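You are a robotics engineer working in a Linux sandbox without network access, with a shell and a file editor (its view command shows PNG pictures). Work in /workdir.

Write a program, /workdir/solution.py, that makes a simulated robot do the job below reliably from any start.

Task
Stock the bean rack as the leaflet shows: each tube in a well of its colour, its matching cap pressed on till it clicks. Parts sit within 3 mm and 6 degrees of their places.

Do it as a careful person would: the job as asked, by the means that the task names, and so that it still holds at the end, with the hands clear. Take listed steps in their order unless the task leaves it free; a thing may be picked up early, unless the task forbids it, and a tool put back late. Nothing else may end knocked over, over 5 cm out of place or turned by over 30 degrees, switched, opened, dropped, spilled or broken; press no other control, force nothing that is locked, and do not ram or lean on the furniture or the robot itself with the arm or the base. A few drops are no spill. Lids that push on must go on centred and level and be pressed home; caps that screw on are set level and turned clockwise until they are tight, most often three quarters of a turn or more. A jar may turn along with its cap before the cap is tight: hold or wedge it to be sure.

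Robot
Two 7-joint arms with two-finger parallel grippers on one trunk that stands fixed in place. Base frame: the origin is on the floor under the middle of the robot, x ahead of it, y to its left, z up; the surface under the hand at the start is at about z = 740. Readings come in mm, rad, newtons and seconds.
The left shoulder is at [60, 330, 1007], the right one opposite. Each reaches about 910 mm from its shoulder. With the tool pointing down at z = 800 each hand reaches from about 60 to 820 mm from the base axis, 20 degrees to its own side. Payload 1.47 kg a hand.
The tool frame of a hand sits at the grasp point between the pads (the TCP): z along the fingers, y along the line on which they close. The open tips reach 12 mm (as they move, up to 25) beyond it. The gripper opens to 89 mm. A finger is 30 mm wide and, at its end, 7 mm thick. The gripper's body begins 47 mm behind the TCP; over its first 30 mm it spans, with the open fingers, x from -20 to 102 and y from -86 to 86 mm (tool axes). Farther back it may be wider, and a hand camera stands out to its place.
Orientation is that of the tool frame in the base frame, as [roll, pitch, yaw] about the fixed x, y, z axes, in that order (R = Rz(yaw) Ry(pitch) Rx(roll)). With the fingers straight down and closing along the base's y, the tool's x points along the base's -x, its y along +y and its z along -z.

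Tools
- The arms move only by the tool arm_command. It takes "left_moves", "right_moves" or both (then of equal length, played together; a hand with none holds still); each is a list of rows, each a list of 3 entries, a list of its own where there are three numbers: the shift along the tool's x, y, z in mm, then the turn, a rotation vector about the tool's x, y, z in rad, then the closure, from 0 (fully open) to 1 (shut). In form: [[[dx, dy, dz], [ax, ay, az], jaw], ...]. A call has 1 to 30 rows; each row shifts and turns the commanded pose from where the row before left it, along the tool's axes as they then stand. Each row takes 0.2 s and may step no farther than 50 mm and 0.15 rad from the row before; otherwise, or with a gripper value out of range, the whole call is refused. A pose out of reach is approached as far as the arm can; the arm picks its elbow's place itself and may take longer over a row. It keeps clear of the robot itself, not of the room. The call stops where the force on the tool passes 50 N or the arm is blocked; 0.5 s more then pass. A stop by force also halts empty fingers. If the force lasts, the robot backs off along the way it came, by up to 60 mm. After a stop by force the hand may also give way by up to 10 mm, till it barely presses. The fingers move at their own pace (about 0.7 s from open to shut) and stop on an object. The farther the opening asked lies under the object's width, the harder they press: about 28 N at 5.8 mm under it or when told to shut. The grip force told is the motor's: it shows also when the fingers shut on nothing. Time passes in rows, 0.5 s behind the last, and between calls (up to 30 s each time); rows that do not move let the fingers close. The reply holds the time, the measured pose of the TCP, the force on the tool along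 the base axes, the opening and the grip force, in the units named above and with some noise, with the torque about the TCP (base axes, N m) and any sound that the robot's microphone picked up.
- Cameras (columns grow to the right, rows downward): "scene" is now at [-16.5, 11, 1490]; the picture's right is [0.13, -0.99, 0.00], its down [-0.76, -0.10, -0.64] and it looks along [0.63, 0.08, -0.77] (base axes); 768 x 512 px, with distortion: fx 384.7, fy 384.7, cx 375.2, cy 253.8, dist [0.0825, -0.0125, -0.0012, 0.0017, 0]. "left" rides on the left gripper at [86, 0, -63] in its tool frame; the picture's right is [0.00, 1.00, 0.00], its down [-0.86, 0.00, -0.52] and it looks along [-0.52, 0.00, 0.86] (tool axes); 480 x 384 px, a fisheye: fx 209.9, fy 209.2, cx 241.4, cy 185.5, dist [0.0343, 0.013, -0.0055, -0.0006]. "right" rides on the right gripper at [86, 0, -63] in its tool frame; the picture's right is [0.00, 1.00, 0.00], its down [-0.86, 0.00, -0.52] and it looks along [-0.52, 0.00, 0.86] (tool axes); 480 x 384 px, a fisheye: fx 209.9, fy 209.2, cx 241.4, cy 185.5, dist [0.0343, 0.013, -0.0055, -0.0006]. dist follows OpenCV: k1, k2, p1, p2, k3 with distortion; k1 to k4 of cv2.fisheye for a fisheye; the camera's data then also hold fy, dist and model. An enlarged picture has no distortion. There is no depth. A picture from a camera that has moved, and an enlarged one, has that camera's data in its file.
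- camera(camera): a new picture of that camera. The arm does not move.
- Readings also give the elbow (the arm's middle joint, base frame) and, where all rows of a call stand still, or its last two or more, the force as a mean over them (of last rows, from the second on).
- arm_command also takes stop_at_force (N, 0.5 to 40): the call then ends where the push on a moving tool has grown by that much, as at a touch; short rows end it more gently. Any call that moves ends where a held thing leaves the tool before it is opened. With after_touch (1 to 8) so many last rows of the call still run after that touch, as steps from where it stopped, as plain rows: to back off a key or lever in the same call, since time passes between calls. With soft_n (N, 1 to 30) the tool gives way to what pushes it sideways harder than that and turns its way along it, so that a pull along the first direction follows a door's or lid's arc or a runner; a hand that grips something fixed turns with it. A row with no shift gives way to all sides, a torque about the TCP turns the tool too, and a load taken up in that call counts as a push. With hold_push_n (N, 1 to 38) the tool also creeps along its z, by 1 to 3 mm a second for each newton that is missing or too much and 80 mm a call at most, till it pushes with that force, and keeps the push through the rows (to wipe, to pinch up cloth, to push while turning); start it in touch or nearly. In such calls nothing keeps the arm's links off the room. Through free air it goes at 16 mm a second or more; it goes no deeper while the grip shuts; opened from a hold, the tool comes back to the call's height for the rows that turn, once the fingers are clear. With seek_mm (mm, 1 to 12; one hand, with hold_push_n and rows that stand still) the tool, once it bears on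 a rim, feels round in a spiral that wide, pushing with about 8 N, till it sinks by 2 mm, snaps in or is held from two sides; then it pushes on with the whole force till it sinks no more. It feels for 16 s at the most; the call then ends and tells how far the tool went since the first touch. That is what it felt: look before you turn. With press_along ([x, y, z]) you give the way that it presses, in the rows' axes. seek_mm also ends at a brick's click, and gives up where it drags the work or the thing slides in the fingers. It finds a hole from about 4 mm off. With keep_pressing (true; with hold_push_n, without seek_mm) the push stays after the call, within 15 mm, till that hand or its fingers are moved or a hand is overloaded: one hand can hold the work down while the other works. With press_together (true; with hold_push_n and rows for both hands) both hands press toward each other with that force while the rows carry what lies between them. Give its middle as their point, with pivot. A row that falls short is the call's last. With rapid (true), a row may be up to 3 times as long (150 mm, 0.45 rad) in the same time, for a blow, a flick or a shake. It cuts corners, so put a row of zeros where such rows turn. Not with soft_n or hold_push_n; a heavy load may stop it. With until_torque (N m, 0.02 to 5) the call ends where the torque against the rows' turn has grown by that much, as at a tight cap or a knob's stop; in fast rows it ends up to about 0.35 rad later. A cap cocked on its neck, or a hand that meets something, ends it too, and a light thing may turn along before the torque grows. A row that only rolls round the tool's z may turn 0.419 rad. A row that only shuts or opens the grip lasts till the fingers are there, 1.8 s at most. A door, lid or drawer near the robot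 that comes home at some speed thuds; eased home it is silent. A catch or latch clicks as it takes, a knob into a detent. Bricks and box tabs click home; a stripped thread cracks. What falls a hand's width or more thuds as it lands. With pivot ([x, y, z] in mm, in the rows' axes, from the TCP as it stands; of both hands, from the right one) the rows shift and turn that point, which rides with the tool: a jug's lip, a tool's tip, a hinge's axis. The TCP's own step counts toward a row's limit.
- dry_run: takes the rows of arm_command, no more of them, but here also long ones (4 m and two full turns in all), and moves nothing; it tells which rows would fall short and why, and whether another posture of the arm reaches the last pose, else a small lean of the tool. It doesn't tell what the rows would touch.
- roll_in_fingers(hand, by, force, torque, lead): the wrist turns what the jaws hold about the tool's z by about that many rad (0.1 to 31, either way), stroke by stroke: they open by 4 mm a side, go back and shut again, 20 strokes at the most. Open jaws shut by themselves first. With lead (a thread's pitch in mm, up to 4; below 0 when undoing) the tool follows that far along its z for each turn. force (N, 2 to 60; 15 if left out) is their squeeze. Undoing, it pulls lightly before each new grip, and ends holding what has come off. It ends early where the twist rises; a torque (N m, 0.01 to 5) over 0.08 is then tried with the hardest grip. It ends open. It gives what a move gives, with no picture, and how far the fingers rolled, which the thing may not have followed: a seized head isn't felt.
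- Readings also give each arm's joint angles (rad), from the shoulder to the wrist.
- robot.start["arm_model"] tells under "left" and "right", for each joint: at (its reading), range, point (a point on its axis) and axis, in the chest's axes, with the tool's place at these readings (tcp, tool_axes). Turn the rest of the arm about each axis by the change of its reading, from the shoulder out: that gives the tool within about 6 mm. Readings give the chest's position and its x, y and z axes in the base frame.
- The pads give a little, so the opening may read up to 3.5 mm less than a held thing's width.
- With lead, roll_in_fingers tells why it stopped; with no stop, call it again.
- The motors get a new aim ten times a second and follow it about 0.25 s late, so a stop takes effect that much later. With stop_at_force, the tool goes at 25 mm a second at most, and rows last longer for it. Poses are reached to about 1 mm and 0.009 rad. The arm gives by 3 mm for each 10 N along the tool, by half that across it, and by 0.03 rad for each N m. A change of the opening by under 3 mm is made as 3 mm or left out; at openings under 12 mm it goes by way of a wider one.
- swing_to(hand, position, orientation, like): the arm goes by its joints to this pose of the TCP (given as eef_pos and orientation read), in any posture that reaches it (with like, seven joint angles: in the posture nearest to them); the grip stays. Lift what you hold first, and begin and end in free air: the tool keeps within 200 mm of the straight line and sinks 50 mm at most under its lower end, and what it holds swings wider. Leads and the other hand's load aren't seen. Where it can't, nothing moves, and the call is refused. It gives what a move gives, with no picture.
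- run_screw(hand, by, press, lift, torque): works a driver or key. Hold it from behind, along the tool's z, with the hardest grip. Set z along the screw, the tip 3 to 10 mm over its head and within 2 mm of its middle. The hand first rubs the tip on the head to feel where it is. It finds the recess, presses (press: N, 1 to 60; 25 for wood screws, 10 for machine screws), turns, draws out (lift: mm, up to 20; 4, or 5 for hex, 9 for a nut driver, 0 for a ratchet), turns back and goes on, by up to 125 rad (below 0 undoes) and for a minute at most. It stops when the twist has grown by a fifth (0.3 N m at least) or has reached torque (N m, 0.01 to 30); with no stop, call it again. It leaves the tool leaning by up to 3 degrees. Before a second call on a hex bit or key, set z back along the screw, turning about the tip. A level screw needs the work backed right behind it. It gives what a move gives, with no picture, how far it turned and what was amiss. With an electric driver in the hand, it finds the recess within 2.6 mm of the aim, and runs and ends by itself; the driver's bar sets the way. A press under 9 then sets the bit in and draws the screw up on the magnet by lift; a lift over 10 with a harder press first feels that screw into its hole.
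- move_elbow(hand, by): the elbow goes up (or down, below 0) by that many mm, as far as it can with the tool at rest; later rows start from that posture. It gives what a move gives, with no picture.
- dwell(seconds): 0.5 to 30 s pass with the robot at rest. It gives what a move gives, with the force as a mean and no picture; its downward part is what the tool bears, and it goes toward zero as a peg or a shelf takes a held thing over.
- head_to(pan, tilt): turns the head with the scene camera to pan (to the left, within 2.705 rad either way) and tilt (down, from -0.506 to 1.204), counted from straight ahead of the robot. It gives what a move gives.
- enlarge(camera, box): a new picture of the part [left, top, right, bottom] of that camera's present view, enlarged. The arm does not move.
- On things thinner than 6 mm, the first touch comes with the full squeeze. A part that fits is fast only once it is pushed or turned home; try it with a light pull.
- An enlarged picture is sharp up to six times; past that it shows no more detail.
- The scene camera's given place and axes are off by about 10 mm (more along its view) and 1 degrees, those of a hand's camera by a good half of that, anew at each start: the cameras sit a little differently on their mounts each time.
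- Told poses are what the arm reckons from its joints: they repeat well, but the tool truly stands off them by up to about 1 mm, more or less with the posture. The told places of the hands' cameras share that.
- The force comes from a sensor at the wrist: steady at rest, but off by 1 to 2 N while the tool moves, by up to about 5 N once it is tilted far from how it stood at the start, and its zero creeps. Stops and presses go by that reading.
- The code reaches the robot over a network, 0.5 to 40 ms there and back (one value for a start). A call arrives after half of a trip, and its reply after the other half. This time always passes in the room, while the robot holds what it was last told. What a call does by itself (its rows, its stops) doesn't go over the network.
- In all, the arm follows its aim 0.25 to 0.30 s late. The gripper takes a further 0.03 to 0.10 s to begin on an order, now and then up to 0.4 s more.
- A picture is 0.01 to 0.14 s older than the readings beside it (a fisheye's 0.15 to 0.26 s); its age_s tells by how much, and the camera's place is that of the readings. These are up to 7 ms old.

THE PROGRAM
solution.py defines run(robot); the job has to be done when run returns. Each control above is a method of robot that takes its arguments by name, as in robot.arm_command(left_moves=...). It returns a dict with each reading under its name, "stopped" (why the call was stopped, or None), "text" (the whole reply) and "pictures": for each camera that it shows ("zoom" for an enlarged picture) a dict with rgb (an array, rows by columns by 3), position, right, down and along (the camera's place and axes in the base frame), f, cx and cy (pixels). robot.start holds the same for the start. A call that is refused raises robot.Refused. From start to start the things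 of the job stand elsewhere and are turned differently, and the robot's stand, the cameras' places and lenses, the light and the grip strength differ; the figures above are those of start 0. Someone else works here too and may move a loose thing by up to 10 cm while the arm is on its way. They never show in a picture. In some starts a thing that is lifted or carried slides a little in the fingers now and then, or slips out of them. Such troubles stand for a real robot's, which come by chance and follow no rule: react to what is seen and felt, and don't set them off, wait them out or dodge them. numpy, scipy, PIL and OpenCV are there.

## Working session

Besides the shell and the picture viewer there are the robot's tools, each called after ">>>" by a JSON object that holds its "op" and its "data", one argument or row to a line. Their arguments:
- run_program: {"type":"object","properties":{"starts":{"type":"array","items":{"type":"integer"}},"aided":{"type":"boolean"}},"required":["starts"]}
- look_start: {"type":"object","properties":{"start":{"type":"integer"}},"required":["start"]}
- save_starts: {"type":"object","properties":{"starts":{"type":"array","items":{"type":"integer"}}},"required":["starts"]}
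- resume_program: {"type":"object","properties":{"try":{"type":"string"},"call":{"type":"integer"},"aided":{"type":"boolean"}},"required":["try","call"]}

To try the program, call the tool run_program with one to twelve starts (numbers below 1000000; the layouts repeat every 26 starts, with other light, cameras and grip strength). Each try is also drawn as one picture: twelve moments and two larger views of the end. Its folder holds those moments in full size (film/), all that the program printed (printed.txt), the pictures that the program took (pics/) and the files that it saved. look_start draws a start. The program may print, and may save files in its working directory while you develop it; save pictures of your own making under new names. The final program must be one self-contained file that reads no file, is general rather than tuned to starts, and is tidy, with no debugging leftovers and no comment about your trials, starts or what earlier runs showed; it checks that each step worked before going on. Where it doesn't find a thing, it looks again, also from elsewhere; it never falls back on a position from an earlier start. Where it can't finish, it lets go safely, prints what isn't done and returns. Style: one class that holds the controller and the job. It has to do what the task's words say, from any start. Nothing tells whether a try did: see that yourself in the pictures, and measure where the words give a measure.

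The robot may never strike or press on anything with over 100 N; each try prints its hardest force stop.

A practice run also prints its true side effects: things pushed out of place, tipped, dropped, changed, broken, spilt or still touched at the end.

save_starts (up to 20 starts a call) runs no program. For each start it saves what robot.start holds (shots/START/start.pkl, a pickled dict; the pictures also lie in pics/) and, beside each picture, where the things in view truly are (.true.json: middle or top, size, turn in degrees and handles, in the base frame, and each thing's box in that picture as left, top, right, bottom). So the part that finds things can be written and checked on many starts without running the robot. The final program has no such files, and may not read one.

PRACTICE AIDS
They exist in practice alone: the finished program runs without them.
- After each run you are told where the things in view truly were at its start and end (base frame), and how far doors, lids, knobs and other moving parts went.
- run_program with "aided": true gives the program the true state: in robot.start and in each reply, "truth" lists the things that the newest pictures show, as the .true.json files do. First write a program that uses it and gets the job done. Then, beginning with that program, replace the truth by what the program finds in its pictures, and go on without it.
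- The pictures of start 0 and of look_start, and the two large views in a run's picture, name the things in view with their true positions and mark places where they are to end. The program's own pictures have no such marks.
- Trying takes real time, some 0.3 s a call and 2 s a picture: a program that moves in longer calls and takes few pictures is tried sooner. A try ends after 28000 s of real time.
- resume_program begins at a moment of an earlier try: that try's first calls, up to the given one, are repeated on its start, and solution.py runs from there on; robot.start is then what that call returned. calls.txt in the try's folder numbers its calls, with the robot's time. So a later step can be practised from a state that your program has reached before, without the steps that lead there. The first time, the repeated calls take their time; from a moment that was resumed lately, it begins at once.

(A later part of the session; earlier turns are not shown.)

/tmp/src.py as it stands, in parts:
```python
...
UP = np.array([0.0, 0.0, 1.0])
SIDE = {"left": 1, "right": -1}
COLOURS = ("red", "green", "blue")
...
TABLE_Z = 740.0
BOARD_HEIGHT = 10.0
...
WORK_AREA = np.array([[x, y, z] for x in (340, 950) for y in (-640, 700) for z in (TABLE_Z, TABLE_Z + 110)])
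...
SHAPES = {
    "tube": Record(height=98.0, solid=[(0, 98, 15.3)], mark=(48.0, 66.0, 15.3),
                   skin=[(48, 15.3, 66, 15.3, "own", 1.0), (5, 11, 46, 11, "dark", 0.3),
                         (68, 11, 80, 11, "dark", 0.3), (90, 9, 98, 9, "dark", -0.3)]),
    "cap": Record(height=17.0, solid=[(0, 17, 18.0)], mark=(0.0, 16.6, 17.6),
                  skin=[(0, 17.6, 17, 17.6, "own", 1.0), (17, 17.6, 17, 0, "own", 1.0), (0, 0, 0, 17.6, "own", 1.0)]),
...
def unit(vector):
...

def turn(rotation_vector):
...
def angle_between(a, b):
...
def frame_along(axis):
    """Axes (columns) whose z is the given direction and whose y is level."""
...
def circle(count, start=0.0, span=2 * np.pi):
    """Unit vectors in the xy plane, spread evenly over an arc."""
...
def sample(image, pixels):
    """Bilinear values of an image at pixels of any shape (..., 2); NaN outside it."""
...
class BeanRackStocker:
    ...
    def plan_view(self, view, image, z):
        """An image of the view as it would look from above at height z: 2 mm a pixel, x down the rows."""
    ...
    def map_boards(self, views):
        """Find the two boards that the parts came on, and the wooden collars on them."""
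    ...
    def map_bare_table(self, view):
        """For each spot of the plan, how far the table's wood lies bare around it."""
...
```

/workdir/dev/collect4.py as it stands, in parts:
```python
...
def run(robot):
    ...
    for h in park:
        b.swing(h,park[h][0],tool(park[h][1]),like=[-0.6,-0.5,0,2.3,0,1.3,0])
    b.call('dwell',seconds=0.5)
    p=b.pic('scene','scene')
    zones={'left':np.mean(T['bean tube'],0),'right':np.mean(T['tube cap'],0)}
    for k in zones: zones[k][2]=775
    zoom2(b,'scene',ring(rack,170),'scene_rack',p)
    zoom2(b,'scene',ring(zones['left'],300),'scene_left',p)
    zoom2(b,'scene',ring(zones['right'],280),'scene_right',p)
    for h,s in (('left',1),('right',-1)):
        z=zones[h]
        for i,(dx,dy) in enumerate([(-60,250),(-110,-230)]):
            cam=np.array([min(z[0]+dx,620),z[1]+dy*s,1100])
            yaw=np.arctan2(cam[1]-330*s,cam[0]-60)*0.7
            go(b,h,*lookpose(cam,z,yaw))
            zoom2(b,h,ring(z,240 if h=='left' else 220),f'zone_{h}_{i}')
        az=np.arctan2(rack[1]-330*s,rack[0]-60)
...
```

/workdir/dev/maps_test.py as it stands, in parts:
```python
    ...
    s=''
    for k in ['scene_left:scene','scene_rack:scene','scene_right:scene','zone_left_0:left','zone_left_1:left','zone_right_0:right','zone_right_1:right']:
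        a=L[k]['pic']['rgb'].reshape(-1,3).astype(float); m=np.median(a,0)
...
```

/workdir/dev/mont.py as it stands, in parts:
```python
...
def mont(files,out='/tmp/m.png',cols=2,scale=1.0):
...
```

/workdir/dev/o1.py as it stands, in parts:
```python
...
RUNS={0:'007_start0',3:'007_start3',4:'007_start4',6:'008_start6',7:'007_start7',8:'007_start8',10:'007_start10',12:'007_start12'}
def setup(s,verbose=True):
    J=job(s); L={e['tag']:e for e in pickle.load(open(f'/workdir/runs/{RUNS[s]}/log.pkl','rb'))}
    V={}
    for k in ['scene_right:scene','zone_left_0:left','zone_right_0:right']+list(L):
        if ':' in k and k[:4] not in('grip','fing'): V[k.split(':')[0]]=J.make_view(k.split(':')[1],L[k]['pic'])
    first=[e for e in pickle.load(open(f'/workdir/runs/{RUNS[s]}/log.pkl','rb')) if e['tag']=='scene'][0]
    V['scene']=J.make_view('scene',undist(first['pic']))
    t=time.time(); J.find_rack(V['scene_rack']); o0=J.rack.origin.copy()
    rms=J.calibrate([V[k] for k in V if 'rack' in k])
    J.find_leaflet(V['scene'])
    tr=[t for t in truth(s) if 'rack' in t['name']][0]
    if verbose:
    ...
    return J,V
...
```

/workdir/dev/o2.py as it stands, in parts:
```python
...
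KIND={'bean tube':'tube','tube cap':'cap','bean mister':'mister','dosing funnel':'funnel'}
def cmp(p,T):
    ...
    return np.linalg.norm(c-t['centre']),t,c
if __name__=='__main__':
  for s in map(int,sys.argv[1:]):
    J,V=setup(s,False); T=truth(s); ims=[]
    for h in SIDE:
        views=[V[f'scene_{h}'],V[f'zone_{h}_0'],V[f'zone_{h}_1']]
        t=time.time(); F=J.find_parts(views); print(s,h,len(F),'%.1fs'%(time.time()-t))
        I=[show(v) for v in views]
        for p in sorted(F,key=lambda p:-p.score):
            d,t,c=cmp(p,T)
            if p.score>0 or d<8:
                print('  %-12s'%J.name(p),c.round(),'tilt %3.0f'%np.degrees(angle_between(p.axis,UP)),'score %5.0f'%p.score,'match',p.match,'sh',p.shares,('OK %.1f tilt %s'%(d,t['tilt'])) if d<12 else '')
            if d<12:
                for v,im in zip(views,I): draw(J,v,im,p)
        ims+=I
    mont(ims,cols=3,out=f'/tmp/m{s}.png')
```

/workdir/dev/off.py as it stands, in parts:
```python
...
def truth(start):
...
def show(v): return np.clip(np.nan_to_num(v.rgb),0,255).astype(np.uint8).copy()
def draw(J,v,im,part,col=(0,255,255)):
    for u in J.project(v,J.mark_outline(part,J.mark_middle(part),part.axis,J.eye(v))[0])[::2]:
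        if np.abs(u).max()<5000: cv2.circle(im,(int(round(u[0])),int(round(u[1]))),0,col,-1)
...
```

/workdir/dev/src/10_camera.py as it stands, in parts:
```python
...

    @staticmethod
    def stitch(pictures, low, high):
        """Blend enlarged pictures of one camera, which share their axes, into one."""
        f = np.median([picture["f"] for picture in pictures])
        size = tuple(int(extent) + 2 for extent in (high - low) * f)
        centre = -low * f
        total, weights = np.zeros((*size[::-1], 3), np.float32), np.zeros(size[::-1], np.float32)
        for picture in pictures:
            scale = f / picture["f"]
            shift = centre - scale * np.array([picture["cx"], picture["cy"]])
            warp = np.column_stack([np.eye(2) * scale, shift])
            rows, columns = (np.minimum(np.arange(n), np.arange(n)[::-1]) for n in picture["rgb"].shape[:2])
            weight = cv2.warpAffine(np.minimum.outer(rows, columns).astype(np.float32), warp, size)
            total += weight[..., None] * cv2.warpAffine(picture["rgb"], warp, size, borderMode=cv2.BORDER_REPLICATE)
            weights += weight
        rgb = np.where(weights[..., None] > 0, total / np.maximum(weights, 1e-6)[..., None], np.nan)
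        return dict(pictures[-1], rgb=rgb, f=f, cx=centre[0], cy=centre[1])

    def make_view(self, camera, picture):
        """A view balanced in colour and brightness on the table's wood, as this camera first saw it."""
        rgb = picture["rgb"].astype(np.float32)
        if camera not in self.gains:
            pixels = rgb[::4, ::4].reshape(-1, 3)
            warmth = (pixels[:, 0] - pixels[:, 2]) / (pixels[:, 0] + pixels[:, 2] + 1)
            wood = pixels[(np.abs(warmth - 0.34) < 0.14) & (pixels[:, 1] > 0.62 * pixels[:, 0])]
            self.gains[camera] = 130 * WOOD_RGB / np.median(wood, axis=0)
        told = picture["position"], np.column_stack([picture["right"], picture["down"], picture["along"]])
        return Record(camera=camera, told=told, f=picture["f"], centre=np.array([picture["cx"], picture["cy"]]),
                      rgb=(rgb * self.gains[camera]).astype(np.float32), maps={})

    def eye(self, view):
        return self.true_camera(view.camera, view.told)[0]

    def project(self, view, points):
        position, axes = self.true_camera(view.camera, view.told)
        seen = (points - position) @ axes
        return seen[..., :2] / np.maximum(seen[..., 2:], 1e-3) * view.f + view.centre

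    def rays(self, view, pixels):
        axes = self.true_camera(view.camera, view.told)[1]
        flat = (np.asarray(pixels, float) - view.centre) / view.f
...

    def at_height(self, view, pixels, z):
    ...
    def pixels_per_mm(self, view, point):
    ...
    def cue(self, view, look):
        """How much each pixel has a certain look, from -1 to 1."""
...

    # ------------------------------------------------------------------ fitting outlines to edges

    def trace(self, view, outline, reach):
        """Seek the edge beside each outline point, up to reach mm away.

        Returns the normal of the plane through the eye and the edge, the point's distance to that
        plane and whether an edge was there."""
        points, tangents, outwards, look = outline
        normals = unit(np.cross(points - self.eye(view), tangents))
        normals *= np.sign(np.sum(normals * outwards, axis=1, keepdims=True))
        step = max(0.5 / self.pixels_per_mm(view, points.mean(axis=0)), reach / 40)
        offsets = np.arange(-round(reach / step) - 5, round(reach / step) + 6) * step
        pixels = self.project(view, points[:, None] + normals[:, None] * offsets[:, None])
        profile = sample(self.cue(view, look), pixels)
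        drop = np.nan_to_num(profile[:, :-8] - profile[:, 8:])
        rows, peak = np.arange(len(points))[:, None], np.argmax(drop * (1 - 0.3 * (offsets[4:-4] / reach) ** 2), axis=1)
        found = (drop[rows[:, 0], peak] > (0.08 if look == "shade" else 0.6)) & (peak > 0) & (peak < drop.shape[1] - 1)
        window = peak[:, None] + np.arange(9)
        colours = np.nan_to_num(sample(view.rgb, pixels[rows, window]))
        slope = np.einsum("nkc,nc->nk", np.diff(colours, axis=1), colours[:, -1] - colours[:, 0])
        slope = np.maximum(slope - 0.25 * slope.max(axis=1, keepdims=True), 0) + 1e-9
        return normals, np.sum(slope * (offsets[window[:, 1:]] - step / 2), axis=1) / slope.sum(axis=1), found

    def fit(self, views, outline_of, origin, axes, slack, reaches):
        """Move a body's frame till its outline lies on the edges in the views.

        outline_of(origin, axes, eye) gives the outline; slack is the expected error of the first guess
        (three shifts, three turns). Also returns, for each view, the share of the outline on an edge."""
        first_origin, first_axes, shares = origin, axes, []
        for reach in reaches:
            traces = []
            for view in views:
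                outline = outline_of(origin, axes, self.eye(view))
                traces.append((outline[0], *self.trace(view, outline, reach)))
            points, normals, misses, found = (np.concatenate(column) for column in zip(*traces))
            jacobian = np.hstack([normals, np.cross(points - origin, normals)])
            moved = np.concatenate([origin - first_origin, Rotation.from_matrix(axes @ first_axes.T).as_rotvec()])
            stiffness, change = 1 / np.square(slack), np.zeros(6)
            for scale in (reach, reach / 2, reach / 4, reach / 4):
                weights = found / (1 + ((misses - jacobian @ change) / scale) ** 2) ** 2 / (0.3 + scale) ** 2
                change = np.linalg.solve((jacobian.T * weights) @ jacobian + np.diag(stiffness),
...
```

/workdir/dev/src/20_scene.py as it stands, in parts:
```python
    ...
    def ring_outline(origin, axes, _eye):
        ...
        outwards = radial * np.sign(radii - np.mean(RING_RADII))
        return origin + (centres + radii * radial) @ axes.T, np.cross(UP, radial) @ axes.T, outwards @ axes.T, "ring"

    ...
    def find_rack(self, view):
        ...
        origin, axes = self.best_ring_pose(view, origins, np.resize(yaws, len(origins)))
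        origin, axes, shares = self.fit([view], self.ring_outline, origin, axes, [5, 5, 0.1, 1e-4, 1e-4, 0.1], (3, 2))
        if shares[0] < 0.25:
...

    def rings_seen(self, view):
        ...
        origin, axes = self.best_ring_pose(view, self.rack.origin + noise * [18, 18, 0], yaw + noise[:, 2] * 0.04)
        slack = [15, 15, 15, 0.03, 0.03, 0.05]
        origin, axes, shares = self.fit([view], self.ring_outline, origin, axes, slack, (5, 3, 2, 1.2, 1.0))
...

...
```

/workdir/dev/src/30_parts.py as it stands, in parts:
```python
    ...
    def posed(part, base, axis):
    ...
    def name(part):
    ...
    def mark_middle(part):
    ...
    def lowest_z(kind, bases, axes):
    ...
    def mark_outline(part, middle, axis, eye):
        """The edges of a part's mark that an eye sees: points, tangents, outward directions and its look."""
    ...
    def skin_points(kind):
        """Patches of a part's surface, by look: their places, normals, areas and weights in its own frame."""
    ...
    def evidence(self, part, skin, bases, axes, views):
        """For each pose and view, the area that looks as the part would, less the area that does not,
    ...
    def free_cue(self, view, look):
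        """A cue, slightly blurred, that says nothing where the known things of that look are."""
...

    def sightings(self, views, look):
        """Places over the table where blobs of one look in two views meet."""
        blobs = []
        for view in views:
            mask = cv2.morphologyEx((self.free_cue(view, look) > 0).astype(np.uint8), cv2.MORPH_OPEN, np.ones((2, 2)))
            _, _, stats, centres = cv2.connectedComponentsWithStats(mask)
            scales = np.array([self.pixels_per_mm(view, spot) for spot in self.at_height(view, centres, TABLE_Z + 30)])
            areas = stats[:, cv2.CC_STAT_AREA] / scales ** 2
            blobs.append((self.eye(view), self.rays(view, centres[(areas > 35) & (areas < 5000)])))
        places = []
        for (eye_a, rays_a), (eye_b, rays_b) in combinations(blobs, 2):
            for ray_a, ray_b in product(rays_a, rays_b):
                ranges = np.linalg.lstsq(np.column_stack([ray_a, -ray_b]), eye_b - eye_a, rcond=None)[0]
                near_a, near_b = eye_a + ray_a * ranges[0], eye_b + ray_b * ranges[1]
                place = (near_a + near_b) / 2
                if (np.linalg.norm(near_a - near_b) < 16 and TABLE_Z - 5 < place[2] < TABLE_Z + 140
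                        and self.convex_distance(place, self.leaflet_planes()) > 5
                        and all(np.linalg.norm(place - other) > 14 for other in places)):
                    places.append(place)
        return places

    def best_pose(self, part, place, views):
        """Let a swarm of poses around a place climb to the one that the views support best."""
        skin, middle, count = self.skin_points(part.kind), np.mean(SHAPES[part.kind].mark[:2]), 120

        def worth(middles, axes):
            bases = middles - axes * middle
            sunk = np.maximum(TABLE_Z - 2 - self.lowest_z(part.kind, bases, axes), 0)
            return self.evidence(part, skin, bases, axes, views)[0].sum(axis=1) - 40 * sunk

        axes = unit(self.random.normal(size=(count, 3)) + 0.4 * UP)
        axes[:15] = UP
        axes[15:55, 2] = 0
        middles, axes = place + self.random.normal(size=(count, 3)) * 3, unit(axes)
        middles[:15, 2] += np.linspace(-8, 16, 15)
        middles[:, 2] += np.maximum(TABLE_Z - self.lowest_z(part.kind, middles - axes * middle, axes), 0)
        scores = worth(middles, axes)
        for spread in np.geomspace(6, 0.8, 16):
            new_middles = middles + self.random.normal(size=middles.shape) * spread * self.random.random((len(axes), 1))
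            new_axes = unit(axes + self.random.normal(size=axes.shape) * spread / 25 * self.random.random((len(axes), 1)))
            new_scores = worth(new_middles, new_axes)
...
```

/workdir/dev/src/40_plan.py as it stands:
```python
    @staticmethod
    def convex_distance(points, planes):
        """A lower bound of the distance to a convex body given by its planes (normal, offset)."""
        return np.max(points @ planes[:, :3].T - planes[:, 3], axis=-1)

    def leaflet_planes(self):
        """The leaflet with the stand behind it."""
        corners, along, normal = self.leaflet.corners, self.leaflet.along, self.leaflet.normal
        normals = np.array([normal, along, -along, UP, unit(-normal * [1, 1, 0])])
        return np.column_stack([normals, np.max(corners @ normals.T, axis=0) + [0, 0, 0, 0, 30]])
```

View /tmp/m.png

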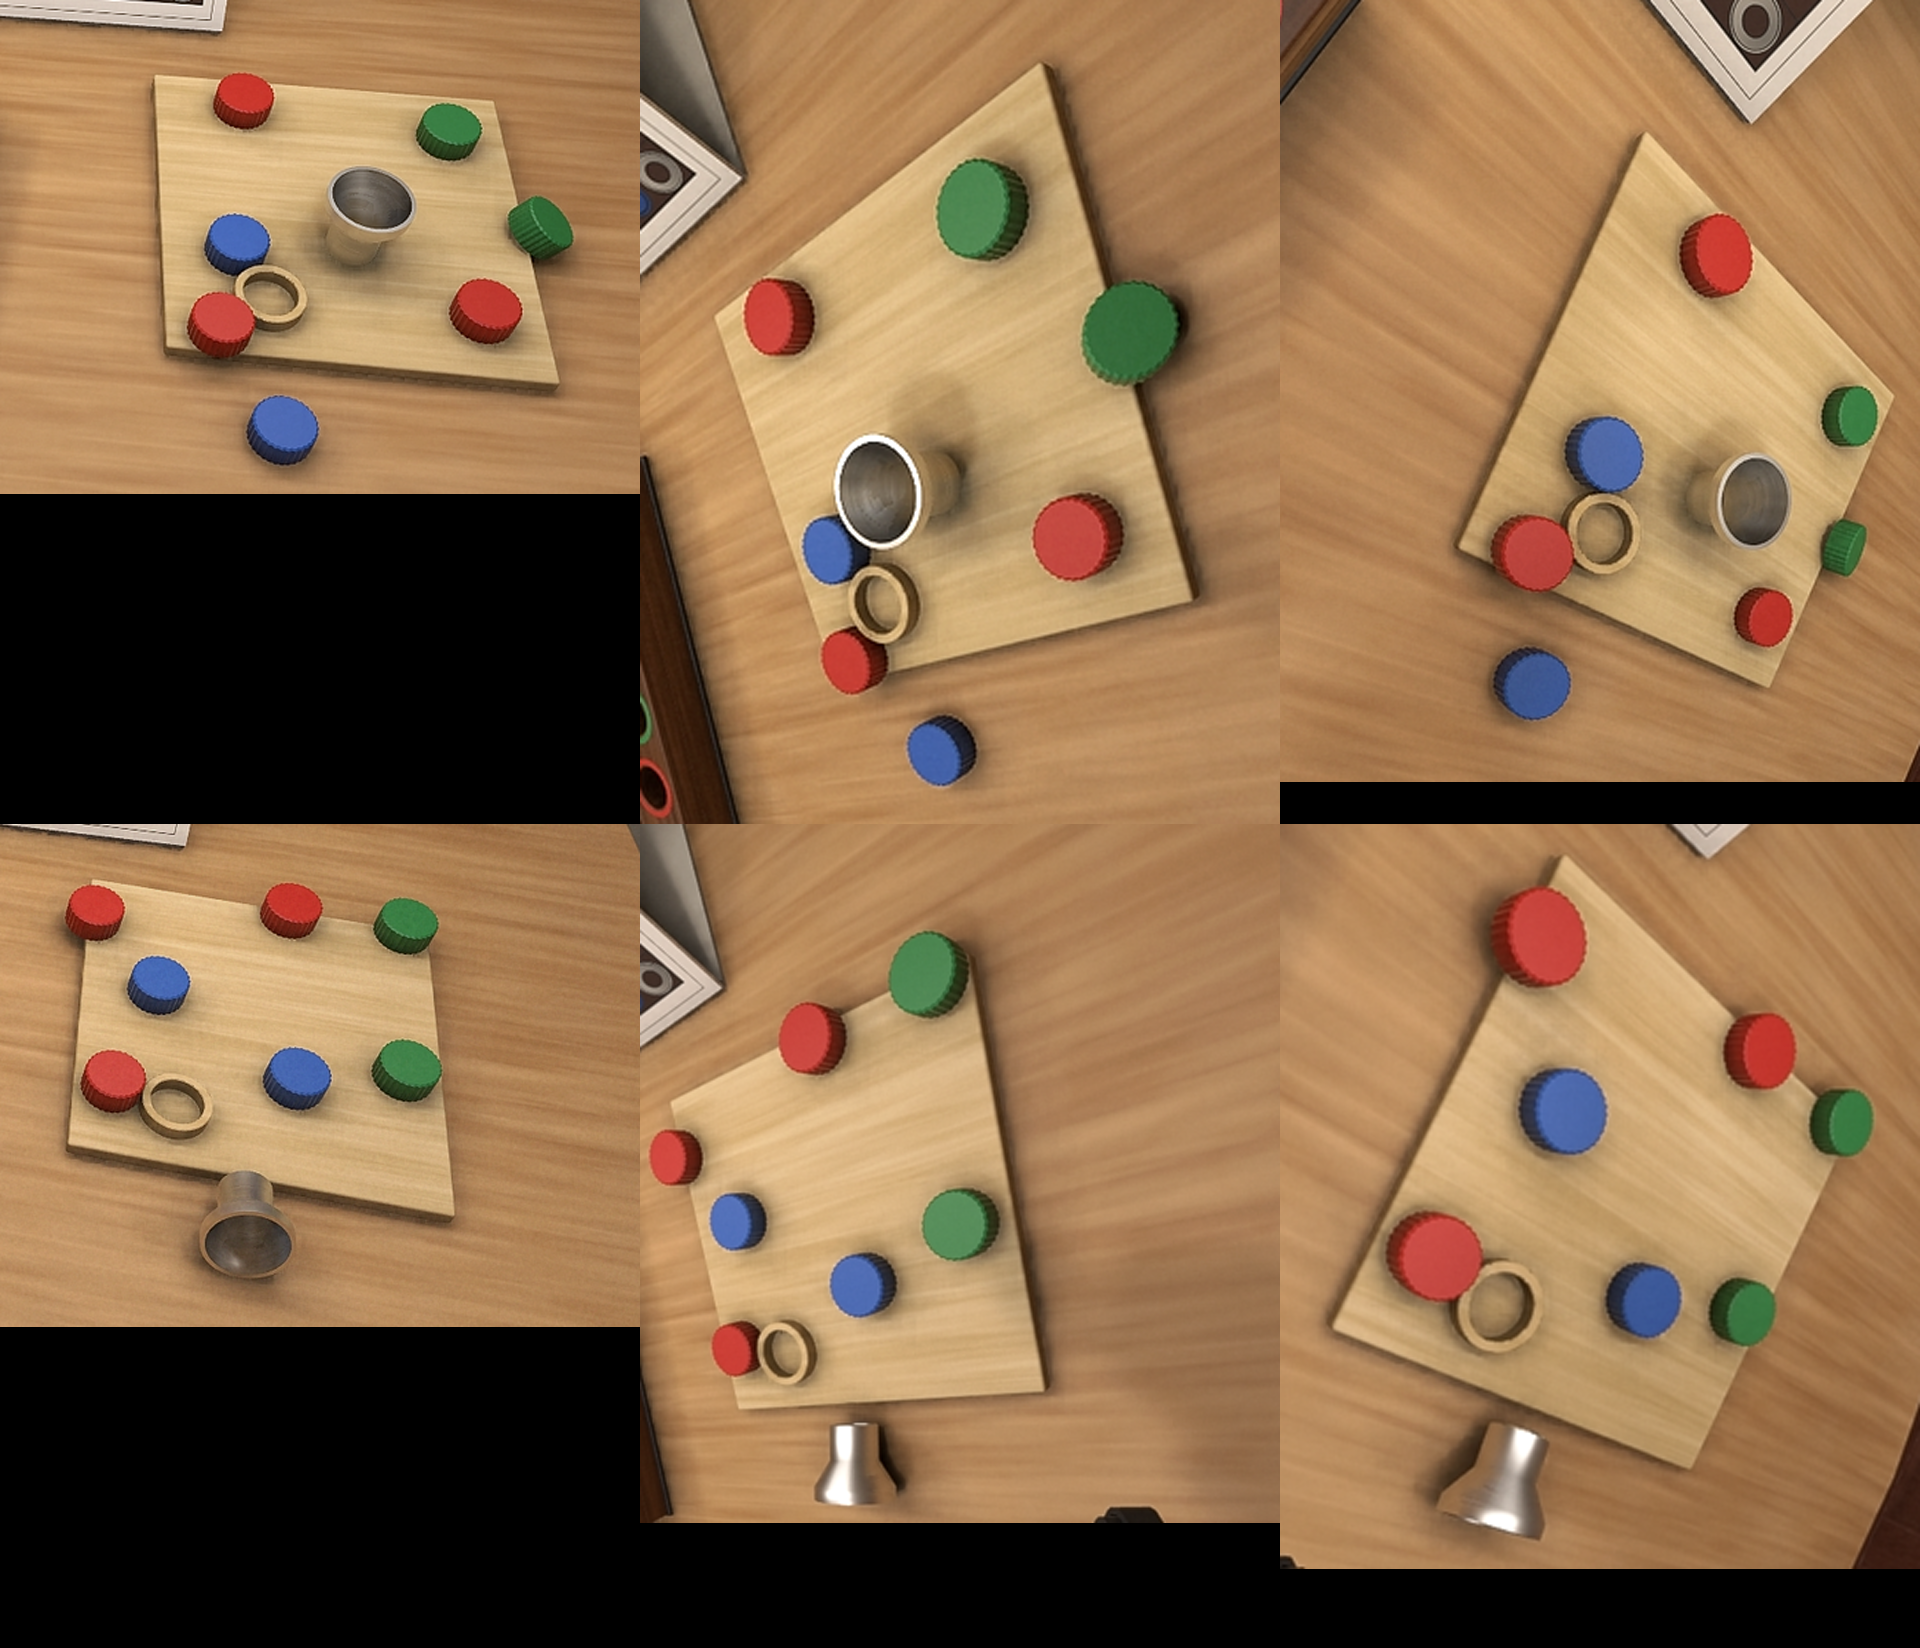

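```bash
cd /workdir/dev; python3 - <<'EOF'
import re
p='src/10_camera.py'; s=open(p).read()
s=s[:s.index("    # ------------------------------------------------------------------ fitting outlines")]
s+='''    # ------------------------------------------------------------------ fitting outlines to edges

    def trace(self, view, points, tangents, outwards, look, reach):
        """Seek the edge beside each outline point, up to reach mm away, where a look ends.

        Returns the points, the normal of the plane through the eye and the edge, each point's distance
        to that plane and whether an edge was there."""
        normals = unit(np.cross(points - self.eye(view), tangents))
        normals *= np.sign(np.sum(normals * outwards, axis=1, keepdims=True))
        step = max(0.5 / self.pixels_per_mm(view, points.mean(axis=0)), reach / 40)
        offsets = np.arange(-round(reach / step) - 5, round(reach / step) + 6) * step
        pixels = self.project(view, points[:, None] + normals[:, None] * offsets[:, None])
        profile = sample(self.cue(view, "shade" if look == "any" else look), pixels)
        drop = np.nan_to_num(profile[:, :-8] - profile[:, 8:])
        drop = np.abs(drop) if look == "any" else drop
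        rows, peak = np.arange(len(points)), np.argmax(drop * (1 - 0.3 * (offsets[4:-4] / reach) ** 2), axis=1)
        found = (drop[rows, peak] > (0.07 if look in ("shade", "any") else 0.6)) & (peak > 0) & (peak < drop.shape[1] - 1)
        window = peak[:, None] + np.arange(9)
        colours = np.nan_to_num(sample(view.rgb, pixels[rows[:, None], window]))
        slope = np.einsum("nkc,nc->nk", np.diff(colours, axis=1), colours[:, -1] - colours[:, 0])
        slope = np.maximum(slope - 0.25 * slope.max(axis=1, keepdims=True), 0) + 1e-9
        return points, normals, np.sum(slope * (offsets[window[:, 1:]] - step / 2), axis=1) / slope.sum(axis=1), found

    def fit(self, views, outline_of, origin, axes, slack, reaches):
        """Move a body's frame till its outline lies on the edges in the views.

        outline_of(origin, axes, eye) gives the pieces of the outline; slack is the expected error of the
        first guess (three shifts, three turns). Also returns the share of the outline on an edge in each view."""
        first_origin, first_axes, shares = origin, axes, []
        for reach in reaches:
            traces = [(index, self.trace(view, *piece, reach)) for index, view in enumerate(views)
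                      for piece in outline_of(origin, axes, self.eye(view))]
            owners = np.concatenate([np.full(len(trace[0]), index) for index, trace in traces])
            points, normals, misses, found = (np.concatenate(column) for column in zip(*(t for _, t in traces)))
            jacobian = np.hstack([normals, np.cross(points - origin, normals)])
            moved = np.concatenate([origin - first_origin, Rotation.from_matrix(axes @ first_axes.T).as_rotvec()])
            trust = found * np.array([1.0 if view.camera in SIDE else 0.15 for view in views])[owners]
            stiffness, change = 1 / np.square(slack), np.zeros(6)
            for scale in (reach, reach / 2, reach / 4, reach / 4):
                weights = trust / (1 + ((misses - jacobian @ change) / scale) ** 2) ** 2 / (0.3 + scale) ** 2
                change = np.linalg.solve((jacobian.T * weights) @ jacobian + np.diag(stiffness),
                                         (jacobian.T * weights) @ misses - stiffness * moved)
            origin, axes = origin + change[:3], turn(change[3:]) @ axes
            on_edge = found & (np.abs(misses - jacobian @ change) < 0.55 * reach)
            shares = np.bincount(owners, on_edge) / np.bincount(owners)
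        return origin, axes, shares
'''
open(p,'w').write(s)
p='src/20_scene.py'; s=open(p).read()
s=s.replace('''        return origin + (centres + radii * radial) @ axes.T, np.cross(UP, radial) @ axes.T, outwards @ axes.T, "ring"''',
'''        points = origin + (centres + radii * radial) @ axes.T
        return [(points, np.cross(UP, radial) @ axes.T, outwards @ axes.T, "ring")]''')
s=s.replace('[5, 5, 0.1, 1e-4, 1e-4, 0.1], (3, 2))','[9, 9, 0.1, 1e-4, 1e-4, 0.1], (3, 2))')
s=s.replace("slack = [15, 15, 15, 0.03, 0.03, 0.05]","slack = [30, 30, 30, 0.05, 0.05, 0.08]")
open(p,'w').write(s)

p='src/30_parts.py'; s=open(p).read()
a=s.index("    @staticmethod\n    def mark_outline"); b=s.index("    @staticmethod\n    def skin_points")
s=s[:a]+'''    @staticmethod
    def distance_to(part, points):
        """How far points lie outside a part."""
        along = (points - part.base) @ part.axis
        across = np.linalg.norm(points - part.base - along[..., None] * part.axis, axis=-1)
        return np.min([np.hypot(np.maximum(across - radius, 0), along - np.clip(along, start, end))
                       for start, end, radius in SHAPES[part.kind].solid], axis=0)

    @staticmethod
    def outline(part, base, axis, eye):
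        """The edges of a part that an eye sees, in pieces: points, tangents, outward directions and look."""
        start, end, radius = SHAPES[part.kind].mark
        height = (eye - base) @ axis
        towards = eye - base - axis * height
        distance = max(np.linalg.norm(towards), 1e-6)
        limit = np.arccos(min(radius / distance, 1.0))
        near, far = circle(24, -0.92 * limit, 1.84 * limit), circle(24, limit, 2 * (np.pi - limit))

        def rim(arc, level, size, outwards, look):
            return arc * size + UP * level, np.cross(UP, arc), np.broadcast_to(outwards, arc.shape), look

        def flanks(low, first, high, last, look):
            grazing = np.arccos(np.clip((first + (last - first) * (height - low) / (high - low)) / distance, -1, 1))
            sides, shares = np.repeat(circle(2, -2 * grazing, 4 * grazing), 8, axis=0), np.tile(np.linspace(0.1, 0.9, 8), 2)
            line = sides * (last - first) + UP * (high - low)
            return sides * first + UP * low + line * shares[:, None], line, sides, look

        look = part.colour or "label"
        if part.kind == "funnel":
            pieces = [flanks(*cone[:4], "any") for cone in SHAPES["funnel"].skin[1:3]]
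            if height - end > 0.25 * distance:
                pieces.append(rim(circle(64), end, radius, circle(64), "shade"))
            else:
                pieces += [rim(near, end, 25.0, UP, "any"), rim(far if height < 0 else near, 0.0, 15.0, far, "any")]
        else:
            pieces = [flanks(start, radius, end, radius, look)]
            for level, outwards in ((start, -UP), (end, UP)):
                if part.kind == "cap" and (height - level) * outwards[2] > 0:
                    pieces += [rim(far, level, radius, far, look), rim(near, level, radius, -near, "shade")]
                else:
                    pieces.append(rim(near, level, radius, outwards, look))
        frame = np.array([towards / distance, np.cross(axis, towards / distance), axis])
        return [(base + points @ frame, tangents @ frame, outwards @ frame, look) for points, tangents, outwards, look in pieces]

    def measure(self, part, views, slack, reaches):
        """Refine a part's pose on its edges. The result's shares tell how much of it each view shows."""
        middle = np.mean(SHAPES[part.kind].mark[:2])
        origin, axes, shares = self.fit(
            views, lambda origin, frame, eye: self.outline(part, origin - frame[:, 2] * middle, frame[:, 2], eye),
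            self.mark_middle(part), frame_along(part.axis), slack, reaches)
        measured = self.posed(part, origin - axes[:, 2] * middle, axes[:, 2])
        measured.shares = shares
        return measured

    def at_rest(self, part, views):
        """Measure a loose part; one that stands or lies flat is put exactly on the table or the board."""
        part = self.measure(part, views, [3, 3, 3, 0.15, 0.15, 0.15], (3, 2, 2))
        level = np.array([*unit(part.axis[:2]), 0.0])
        for axis, limit in ((UP, 0.14), (-UP, 0.14), (level, 0.06)):
            base = self.mark_middle(part) - axis * np.mean(SHAPES[part.kind].mark[:2])
            gaps = TABLE_Z + np.array([0.0, BOARD_HEIGHT]) - self.lowest_z(part.kind, base, axis)
            if angle_between(part.axis, axis) < limit and np.abs(gaps).min() < 4:
                flat = self.posed(part, base + UP * gaps[np.argmin(np.abs(gaps))], axis)
                return self.measure(flat, views, [3, 3, 1e-3, 1e-5, 1e-5, 0.1], (2, 2))
        return part

'''+s[b:]
a=s.index("    def sightings")
s=s[:a]+'''    def sightings(self, views, look):
        """Places over the table where blobs of one look in two views meet."""
        blobs = []
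        for view in views:
            mask = cv2.morphologyEx((self.free_cue(view, look) > 0).astype(np.uint8), cv2.MORPH_OPEN, np.ones((2, 2)))
            _, _, stats, centres = cv2.connectedComponentsWithStats(mask)
            scales = np.array([self.pixels_per_mm(view, spot) for spot in self.at_height(view, centres, TABLE_Z + 30)])
            areas = stats[:, cv2.CC_STAT_AREA] / scales ** 2
            blobs.append((self.eye(view), self.rays(view, centres[(areas > 35) & (areas < 5000)])))
        places = []
        for (eye_a, rays_a), (eye_b, rays_b) in combinations(blobs, 2):
            for ray_a, ray_b in product(rays_a, rays_b):
                ranges = np.linalg.lstsq(np.column_stack([ray_a, -ray_b]), eye_b - eye_a, rcond=None)[0]
                near_a, near_b = eye_a + ray_a * ranges[0], eye_b + ray_b * ranges[1]
                place = (near_a + near_b) / 2
                if np.all(place > WORK_AREA[0] - 5) and np.all(place < WORK_AREA[-1]) and self.leaflet_distance(place) > 5:
                    places.append((np.linalg.norm(near_a - near_b), place))
        return [place for miss, place in sorted(places, key=lambda entry: entry[0]) if miss < 22]

    def best_pose(self, part, place, views):
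        """Let a swarm of poses around a place climb to the one that the views support best."""
        skin, middle, count = self.skin_points(part.kind), np.mean(SHAPES[part.kind].mark[:2]), 120

        def worth(middles, axes):
            bases = middles - axes * middle
            sunk = np.maximum(TABLE_Z - 2 - self.lowest_z(part.kind, bases, axes), 0)
            return self.evidence(part, skin, bases, axes, views)[0].sum(axis=1) - 40 * sunk

        axes = unit(self.random.normal(size=(count, 3)) + 0.4 * UP)
        axes[:15] = UP
        axes[15:55, 2] = 0
        middles, axes = place + self.random.normal(size=(count, 3)) * 3, unit(axes)
        middles[:15, 2] += np.linspace(-8, 16, 15)
        if part.kind == "funnel":
            middles += axes * self.random.uniform(0, 30, (count, 1))
        middles[:, 2] += np.maximum(TABLE_Z - self.lowest_z(part.kind, middles - axes * middle, axes), 0)
        scores = worth(middles, axes)
        for spread in np.geomspace(6, 0.8, 16):
            new_middles = middles + self.random.normal(size=middles.shape) * spread * self.random.random((len(axes), 1))
            new_axes = unit(axes + self.random.normal(size=axes.shape) * spread / 25 * self.random.random((len(axes), 1)))
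            new_scores = worth(new_middles, new_axes)
            better = new_scores > scores
            middles[better], axes[better], scores[better] = new_middles[better], new_axes[better], new_scores[better]
            order = np.argsort(-scores)
            order = np.concatenate([order[:len(order) * 3 // 4], order[:len(order) // 6]])
            middles, axes, scores = middles[order], axes[order], scores[order]
        return self.posed(part, middles[0] - axes[0] * middle, axes[0]), scores[0]

    def rated(self, part, views):
        """Measure a guess, and rate it by the area that looks right (score) and by its edges (support)."""
        part = self.at_rest(part, views)
        part.score = self.evidence(part, self.skin_points(part.kind), part.base[None], part.axis[None], views)[0].sum()
        part.support = np.sort(part.shares)[-2:].mean()
        return part

    def part_at(self, kinds, colour, place, views):
        """The part that best explains what the views show at a place, or None."""
        part, score = max((self.best_pose(Record(kind=kind, colour=colour), place, views) for kind in kinds),
                          key=lambda entry: entry[1])
        if score < 100:
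            return None
        guesses = [part]
        if part.kind == "cap":
            axes = [part.axis * np.sign(part.axis[2] + 1e-9), UP, *unit(UP + 0.5 * circle(5))]
            guesses = [self.posed(part, self.mark_middle(part) - axis * 8.3, axis) for axis in axes]
        part = max((self.rated(guess, views) for guess in guesses), key=lambda guess: guess.shares.sum())
        return part if part.support > 0.45 and part.score > 100 else None

    def find_parts(self, views):
        """Update the list of loose parts: follow the known ones that the views cover, and seek new ones."""
        unseen = [part for part in self.loose if sum(self.shows(view, self.mark_middle(part)) for view in views) < 2]
        followed = [self.rated(part, views) for part in self.loose if not any(part is other for other in unseen)]
        found = [part for part in followed if part.shares.max() > 0.55 and part.support > 0.3]
        for look, kinds in [(colour, ("tube", "cap")) for colour in COLOURS] + [("label", ("mister",)), ("grey", ("funnel",))]:
            tried = []
            for place in self.sightings(views, look):
                sure = [part for part in found + unseen if part.support > 0.6]
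                if (all(self.distance_to(part, place) > 4 for part in sure)
                        and all(np.linalg.norm(place - other) > 14 for other in tried)):
                    tried.append(place)
                    found += filter(None, [self.part_at(kinds, look if look in COLOURS else None, place, views)])
        self.loose = []
        for part in sorted(found, key=lambda part: -part.score * part.support) + unseen:
            core = part.base + np.outer(np.linspace(0.15, 0.85, 5) * SHAPES[part.kind].height, part.axis)
            twins = sum(self.name(other) == self.name(part) for other in self.loose + list(self.stocked.values()))
            if (all(self.distance_to(other, core).min() > 5 for other in self.loose)
                    and twins < max(list(self.rack.colours.values()).count(part.colour), 1)):
                self.loose.append(part)
'''
open(p,'w').write(s)

p='src/10_camera.py'; s=open(p).read()
s=s.replace('''    def rays(self, view''','''    def shows(self, view, point):
        """Whether a point and what lies within 20 mm of it are in a view."""
        pixels = self.project(view, point + np.vstack([np.eye(3), -np.eye(3)]) * 20)
        return bool(np.isfinite(sample(view.rgb, pixels)).all())

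    def rays(self, view''')
open(p,'w').write(s)
open('src/40_plan.py','w').write('''
    def leaflet_distance(self, points):
        """A lower bound of the distance to the leaflet and the stand behind it."""
        corners, along, normal = self.leaflet.corners, self.leaflet.along, self.leaflet.normal
        normals = np.array([normal, along, -along, UP])
        return np.max(points @ normals.T - np.max(corners @ normals.T, axis=0), axis=-1)
''')
s=open('off.py').read()
s=s.replace("J.mark_outline(part,J.mark_middle(part),part.axis,J.eye(v))[0]","np.vstack([q[0] for q in J.outline(part,part.base,part.axis,J.eye(v))])")
open('off.py','w').write(s)
s=open('o2.py').read()
s=s[:s.index("if __name__")]+'''if __name__=='__main__':
  for s in map(int,sys.argv[1:]):
    J,V=setup(s,False); T=truth(s); ims=[]
    for h in SIDE:
        views=[V[f'scene_{h}'],V[f'zone_{h}_0'],V[f'zone_{h}_1']]
        t=time.time(); J.find_parts(views); print(s,h,len(J.loose),'%.1fs'%(time.time()-t))
        I=[show(v) for v in views]
        for p in J.loose:
            for v,im in zip(views,I): draw(J,v,im,p)
        ims+=I
    for p in J.loose:
        d,t,c=cmp(p,T); tilt=np.degrees(angle_between(p.axis,UP))
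        if d>2.0 or abs(tilt-t['tilt'])>3 or p.support<.6 or p.kind=='funnel':
            print('  %-12s'%J.name(p),c.round(),'tilt %3.0f'%tilt,'score %5.0f'%p.score,'sh',p.shares,('OK %.1f tilt %s'%(d,t['tilt'])) if d<12 else '')
    for t in T:
        if t['name'] in KIND and not any(cmp(p,[t])[0]<12 for p in J.loose): print('  MISSED',t['name'],t['centre'],t['tilt'])
    mont(ims,cols=3,out=f'/tmp/m{s}.png')
'''
open('o2.py','w').write(s)
EOF
python3 o2.py 0 3 4 6 > /tmp/a.txt 2>&1 & python3 o2.py 7 8 10 12 > /tmp/b.txt 2>&1; wait; cat /tmp/a.txt /tmp/b.txt
```

```text
0 left 8 6.1s
0 right 16 4.7s
  green cap    [ 681. -332.  757.] tilt   9 score  2600 sh [0.26 0.81 0.7 ] OK 1.9 tilt 0
  green cap    [ 610. -377.  754.] tilt  28 score  2319 sh [0.14 0.78 0.89] OK 2.1 tilt 30
  blue cap     [ 452. -213.  748.] tilt   0 score  2254 sh [0.76 0.92 0.68] 
  funnel       [ 585. -262.  773.] tilt   0 score  1474 sh [0.2  0.28 0.84] OK 1.1 tilt 0
3 left 8 7.9s
3 right 16 4.1s
  red cap      [ 591. -377.  752.] tilt  15 score  2565 sh [0.98 0.89 0.88] OK 1.1 tilt 18
  blue cap     [ 680. -254.  758.] tilt   0 score  2112 sh [0.94 0.94 0.95] 
  funnel       [ 559. -248.  763.] tilt   0 score  1527 sh [0.85 0.69 0.74] OK 0.9 tilt 0
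4 left 8 7.3s
4 right 16 5.9s
  blue cap     [ 613. -368.  758.] tilt   0 score  2210 sh [0.97 0.85 0.69] 
  red cap      [ 684. -373.  757.] tilt   8 score  2201 sh [0.73 0.83 0.62] OK 1.7 tilt 0
  funnel       [ 452. -344.  763.] tilt   0 score  1357 sh [0.75 0.72 0.85] OK 0.4 tilt 0
6 left 8 7.9s
6 right 16 5.4s
  blue cap     [ 572. -230.  758.] tilt   0 score  2136 sh [0.89 0.92 0.99] 
  funnel       [ 466. -200.  759.] tilt  75 score   396 sh [0.46 0.72 0.93] OK 0.8 tilt 75
  mister       [502. 329. 796.] tilt   0 score  1023 sh [0.39 0.05 0.8 ] OK 0.4 tilt 0
  blue tube    [644. 374. 799.] tilt   0 score   950 sh [0.44 0.19 0.73] OK 0.9 tilt 0
  green tube   [509. 448. 799.] tilt   0 score   973 sh [0.14 0.73 0.31] OK 2.1 tilt 0
  red tube     [563. 359. 799.] tilt   0 score   833 sh [0.38 0.2  0.66] OK 0.6 tilt 0
  red tube     [611. 288. 799.] tilt   0 score   801 sh [0.42 0.27 0.62] OK 0.9 tilt 0
7 left 8 7.1s
7 right 16 5.5s
  blue cap     [ 614. -159.  758.] tilt   0 score  2145 sh [0.64 0.98 0.99] 
  funnel       [ 524. -155.  773.] tilt   0 score  1337 sh [0.66 0.91 0.74] OK 0.5 tilt 0
8 left 8 6.5s
8 right 15 3.5s
  blue cap     [ 654. -267.  758.] tilt   0 score  2156 sh [0.93 0.98 0.97] 
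  red tube     [639. 432. 755.] tilt  90 score  1747 sh [0.58 0.66 0.64] OK 2.5 tilt 90
  MISSED dosing funnel [493.0, -307.0, 763.0] 0
10 left 8 7.3s
10 right 16 4.1s
  blue cap     [ 440. -200.  748.] tilt   0 score  2327 sh [1.   0.99 0.99] 
  funnel       [ 522. -261.  773.] tilt   0 score  1178 sh [0.74 0.79 0.72] OK 0.2 tilt 0
12 left 8 7.0s
12 right 16 5.7s
  blue cap     [ 547. -277.  748.] tilt   0 score  2298 sh [0.97 0.98 0.93] 
  funnel       [ 632. -270.  773.] tilt   0 score  1621 sh [0.65 0.74 0.76] OK 1.2 tilt 0
```

```bash
cd /workdir/dev; cat > t3.py <<'EOF'
from o2 import *
ims=[]
J,V=setup(8,False); views=[V[k] for k in ('scene_right','zone_right_0','zone_right_1')]
c=np.array([493,-307,763.])
for v in views:
    u=J.project(v,c+circle(20)*70); lo=np.maximum(u.min(0),0).astype(int); hi=u.max(0).astype(int)
    for a in (show(v),np.repeat((np.nan_to_num(J.cue(v,'grey'))*127+127).astype(np.uint8)[...,None],3,2)):
        a=a[lo[1]:hi[1],lo[0]:hi[0]]; ims.append(cv2.resize(a,(300,int(300*a.shape[0]/a.shape[1])),interpolation=cv2.INTER_CUBIC))
mont(ims,cols=6)
for pl in J.sightings(views,'grey'):
    if np.linalg.norm(pl-c)<60:
        p,sc=J.best_pose(Record(kind='funnel',colour=None),pl,views); q=J.rated(p,views); print(pl,p.base,p.axis,sc,q.base,q.axis,q.shares,q.score)
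q=J.rated(Record(kind='funnel',colour=None,base=np.array([493,-307,740.]),axis=UP),views); print(q)
EOF
python3 t3.py
```

```text
[ 500.98 -309.08  788.5 ] [ 490.06 -306.27  741.5 ] [0.1  0.   0.99] 1048.6683277794375 [ 492.27 -306.21  740.  ] [ 0. -0.  1.] [0.8  0.4  0.51] 886.7848399711702
[ 497.33 -311.09  781.73] [ 491.64 -300.42  743.6 ] [ 0.06 -0.18  0.98] 1059.831477277629 [ 492.27 -306.21  740.  ] [ 0. -0.  1.] [0.82 0.4  0.51] 887.0191413211785
[ 498.34 -306.67  782.34] [ 485.54 -298.72  746.89] [ 0.15 -0.24  0.96] 1083.4325386748887 [ 482.58 -299.47  746.9 ] [ 0.22 -0.16  0.96] [0.42 0.27 0.26] 873.0421536190947
namespace(kind='funnel', colour=None, base=array([ 492.27, -306.21,  740.  ]), axis=array([ 0., -0.,  1.]), shares=array([0.82, 0.4 , 0.51]), score=np.float64(887.4585185808053), support=np.float64(0.6666666666666666))
```

View /tmp/m.png

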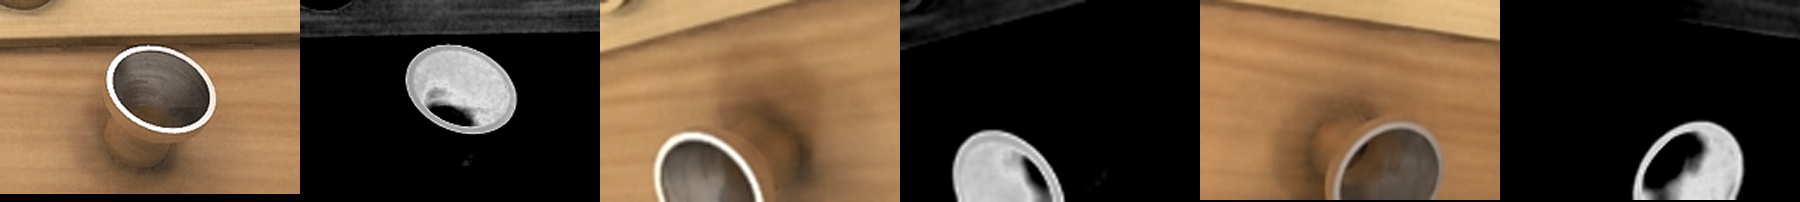

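```bash
cd /workdir/dev; python3 - <<'EOF'
p='src/30_parts.py'; s=open(p).read()
s=s.replace('''        guesses = [part]
        if part.kind == "cap":
            axes = [part.axis * np.sign(part.axis[2] + 1e-9), UP, *unit(UP + 0.5 * circle(5))]
            guesses = [self.posed(part, self.mark_middle(part) - axis * 8.3, axis) for axis in axes]
''','''        axes = [part.axis] + [UP] * bool(part.axis[2] > 0.85)
        if part.kind == "cap":
            axes = [part.axis * np.sign(part.axis[2] + 1e-9), UP, *unit(UP + 0.5 * circle(5))]
        middle = np.mean(SHAPES[part.kind].mark[:2])
        guesses = [self.posed(part, self.mark_middle(part) - axis * middle, axis) for axis in axes]
''')
open(p,'w').write(s)
EOF
cat > t4.py <<'EOF'
from o2 import *
ims=[]
for s in RUNS:
    J,V=setup(s,False)
    views=[V[k] for k in V if k.startswith(('zone','scene_l','scene_ri'))]
    r,p=J.map_boards(views); J.map_bare_table(V['scene'])
    im=np.clip(np.nan_to_num(J.plan_view(V['scene'],V['scene'].rgb,750)),0,255).astype(np.uint8)
    for k in ('scene_left','scene_right'):
        a=J.plan_view(V[k],V[k].rgb,755); m=np.isfinite(a[...,0]); im[m]=np.clip(a[m],0,255)
    im[J.bare_table>70]//=np.array([1,1,3],np.uint8)
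    tp=lambda q:tuple(np.round((np.array(q)[::-1]-[-1000,0])/2).astype(int))
    for b in J.boards: cv2.polylines(im,[np.array([tp(q) for q in b])],True,(0,0,255),1)
    for c in J.collars: cv2.circle(im,tp(c),11,(255,0,255),1)
    print(s,len(J.boards),len(J.collars),np.sort(r[p]).round(3),[np.linalg.norm(np.diff(b[:3],axis=0),axis=1).round() for b in J.boards])
    ims.append(im[100:500,220:860][::-1,::-1].copy())
mont(ims,cols=3)
EOF
python3 t4.py
```

```text
0 2 9 [0.03 0.04 0.04 0.04 0.04 0.04 0.04 0.05 0.05] [array([216., 218.]), array([218., 218.])]
3 2 6 [0.02 0.04 0.04 0.04 0.04 0.05] [array([216., 160.]), array([216., 214.])]
4 2 9 [0.02 0.03 0.04 0.04 0.04 0.04 0.04 0.05 0.05] [array([182., 216.]), array([218., 218.])]
6 3 5 [0.02 0.02 0.02 0.02 0.04] [array([242., 185.]), array([218., 216.]), array([217., 221.])]
7 2 9 [0.02 0.02 0.03 0.03 0.03 0.04 0.04 0.04 0.05] [array([218., 218.]), array([219., 218.])]
8 2 9 [0.03 0.03 0.04 0.04 0.04 0.04 0.04 0.05 0.05] [array([216., 218.]), array([218., 218.])]
10 2 8 [0.03 0.03 0.03 0.04 0.04 0.04 0.04 0.04] [array([216., 216.]), array([219., 219.])]
12 2 9 [0.02 0.03 0.03 0.03 0.03 0.03 0.04 0.04 0.05] [array([216., 216.]), array([216., 216.])]src:469: RuntimeWarning: invalid value encountered in divide
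```

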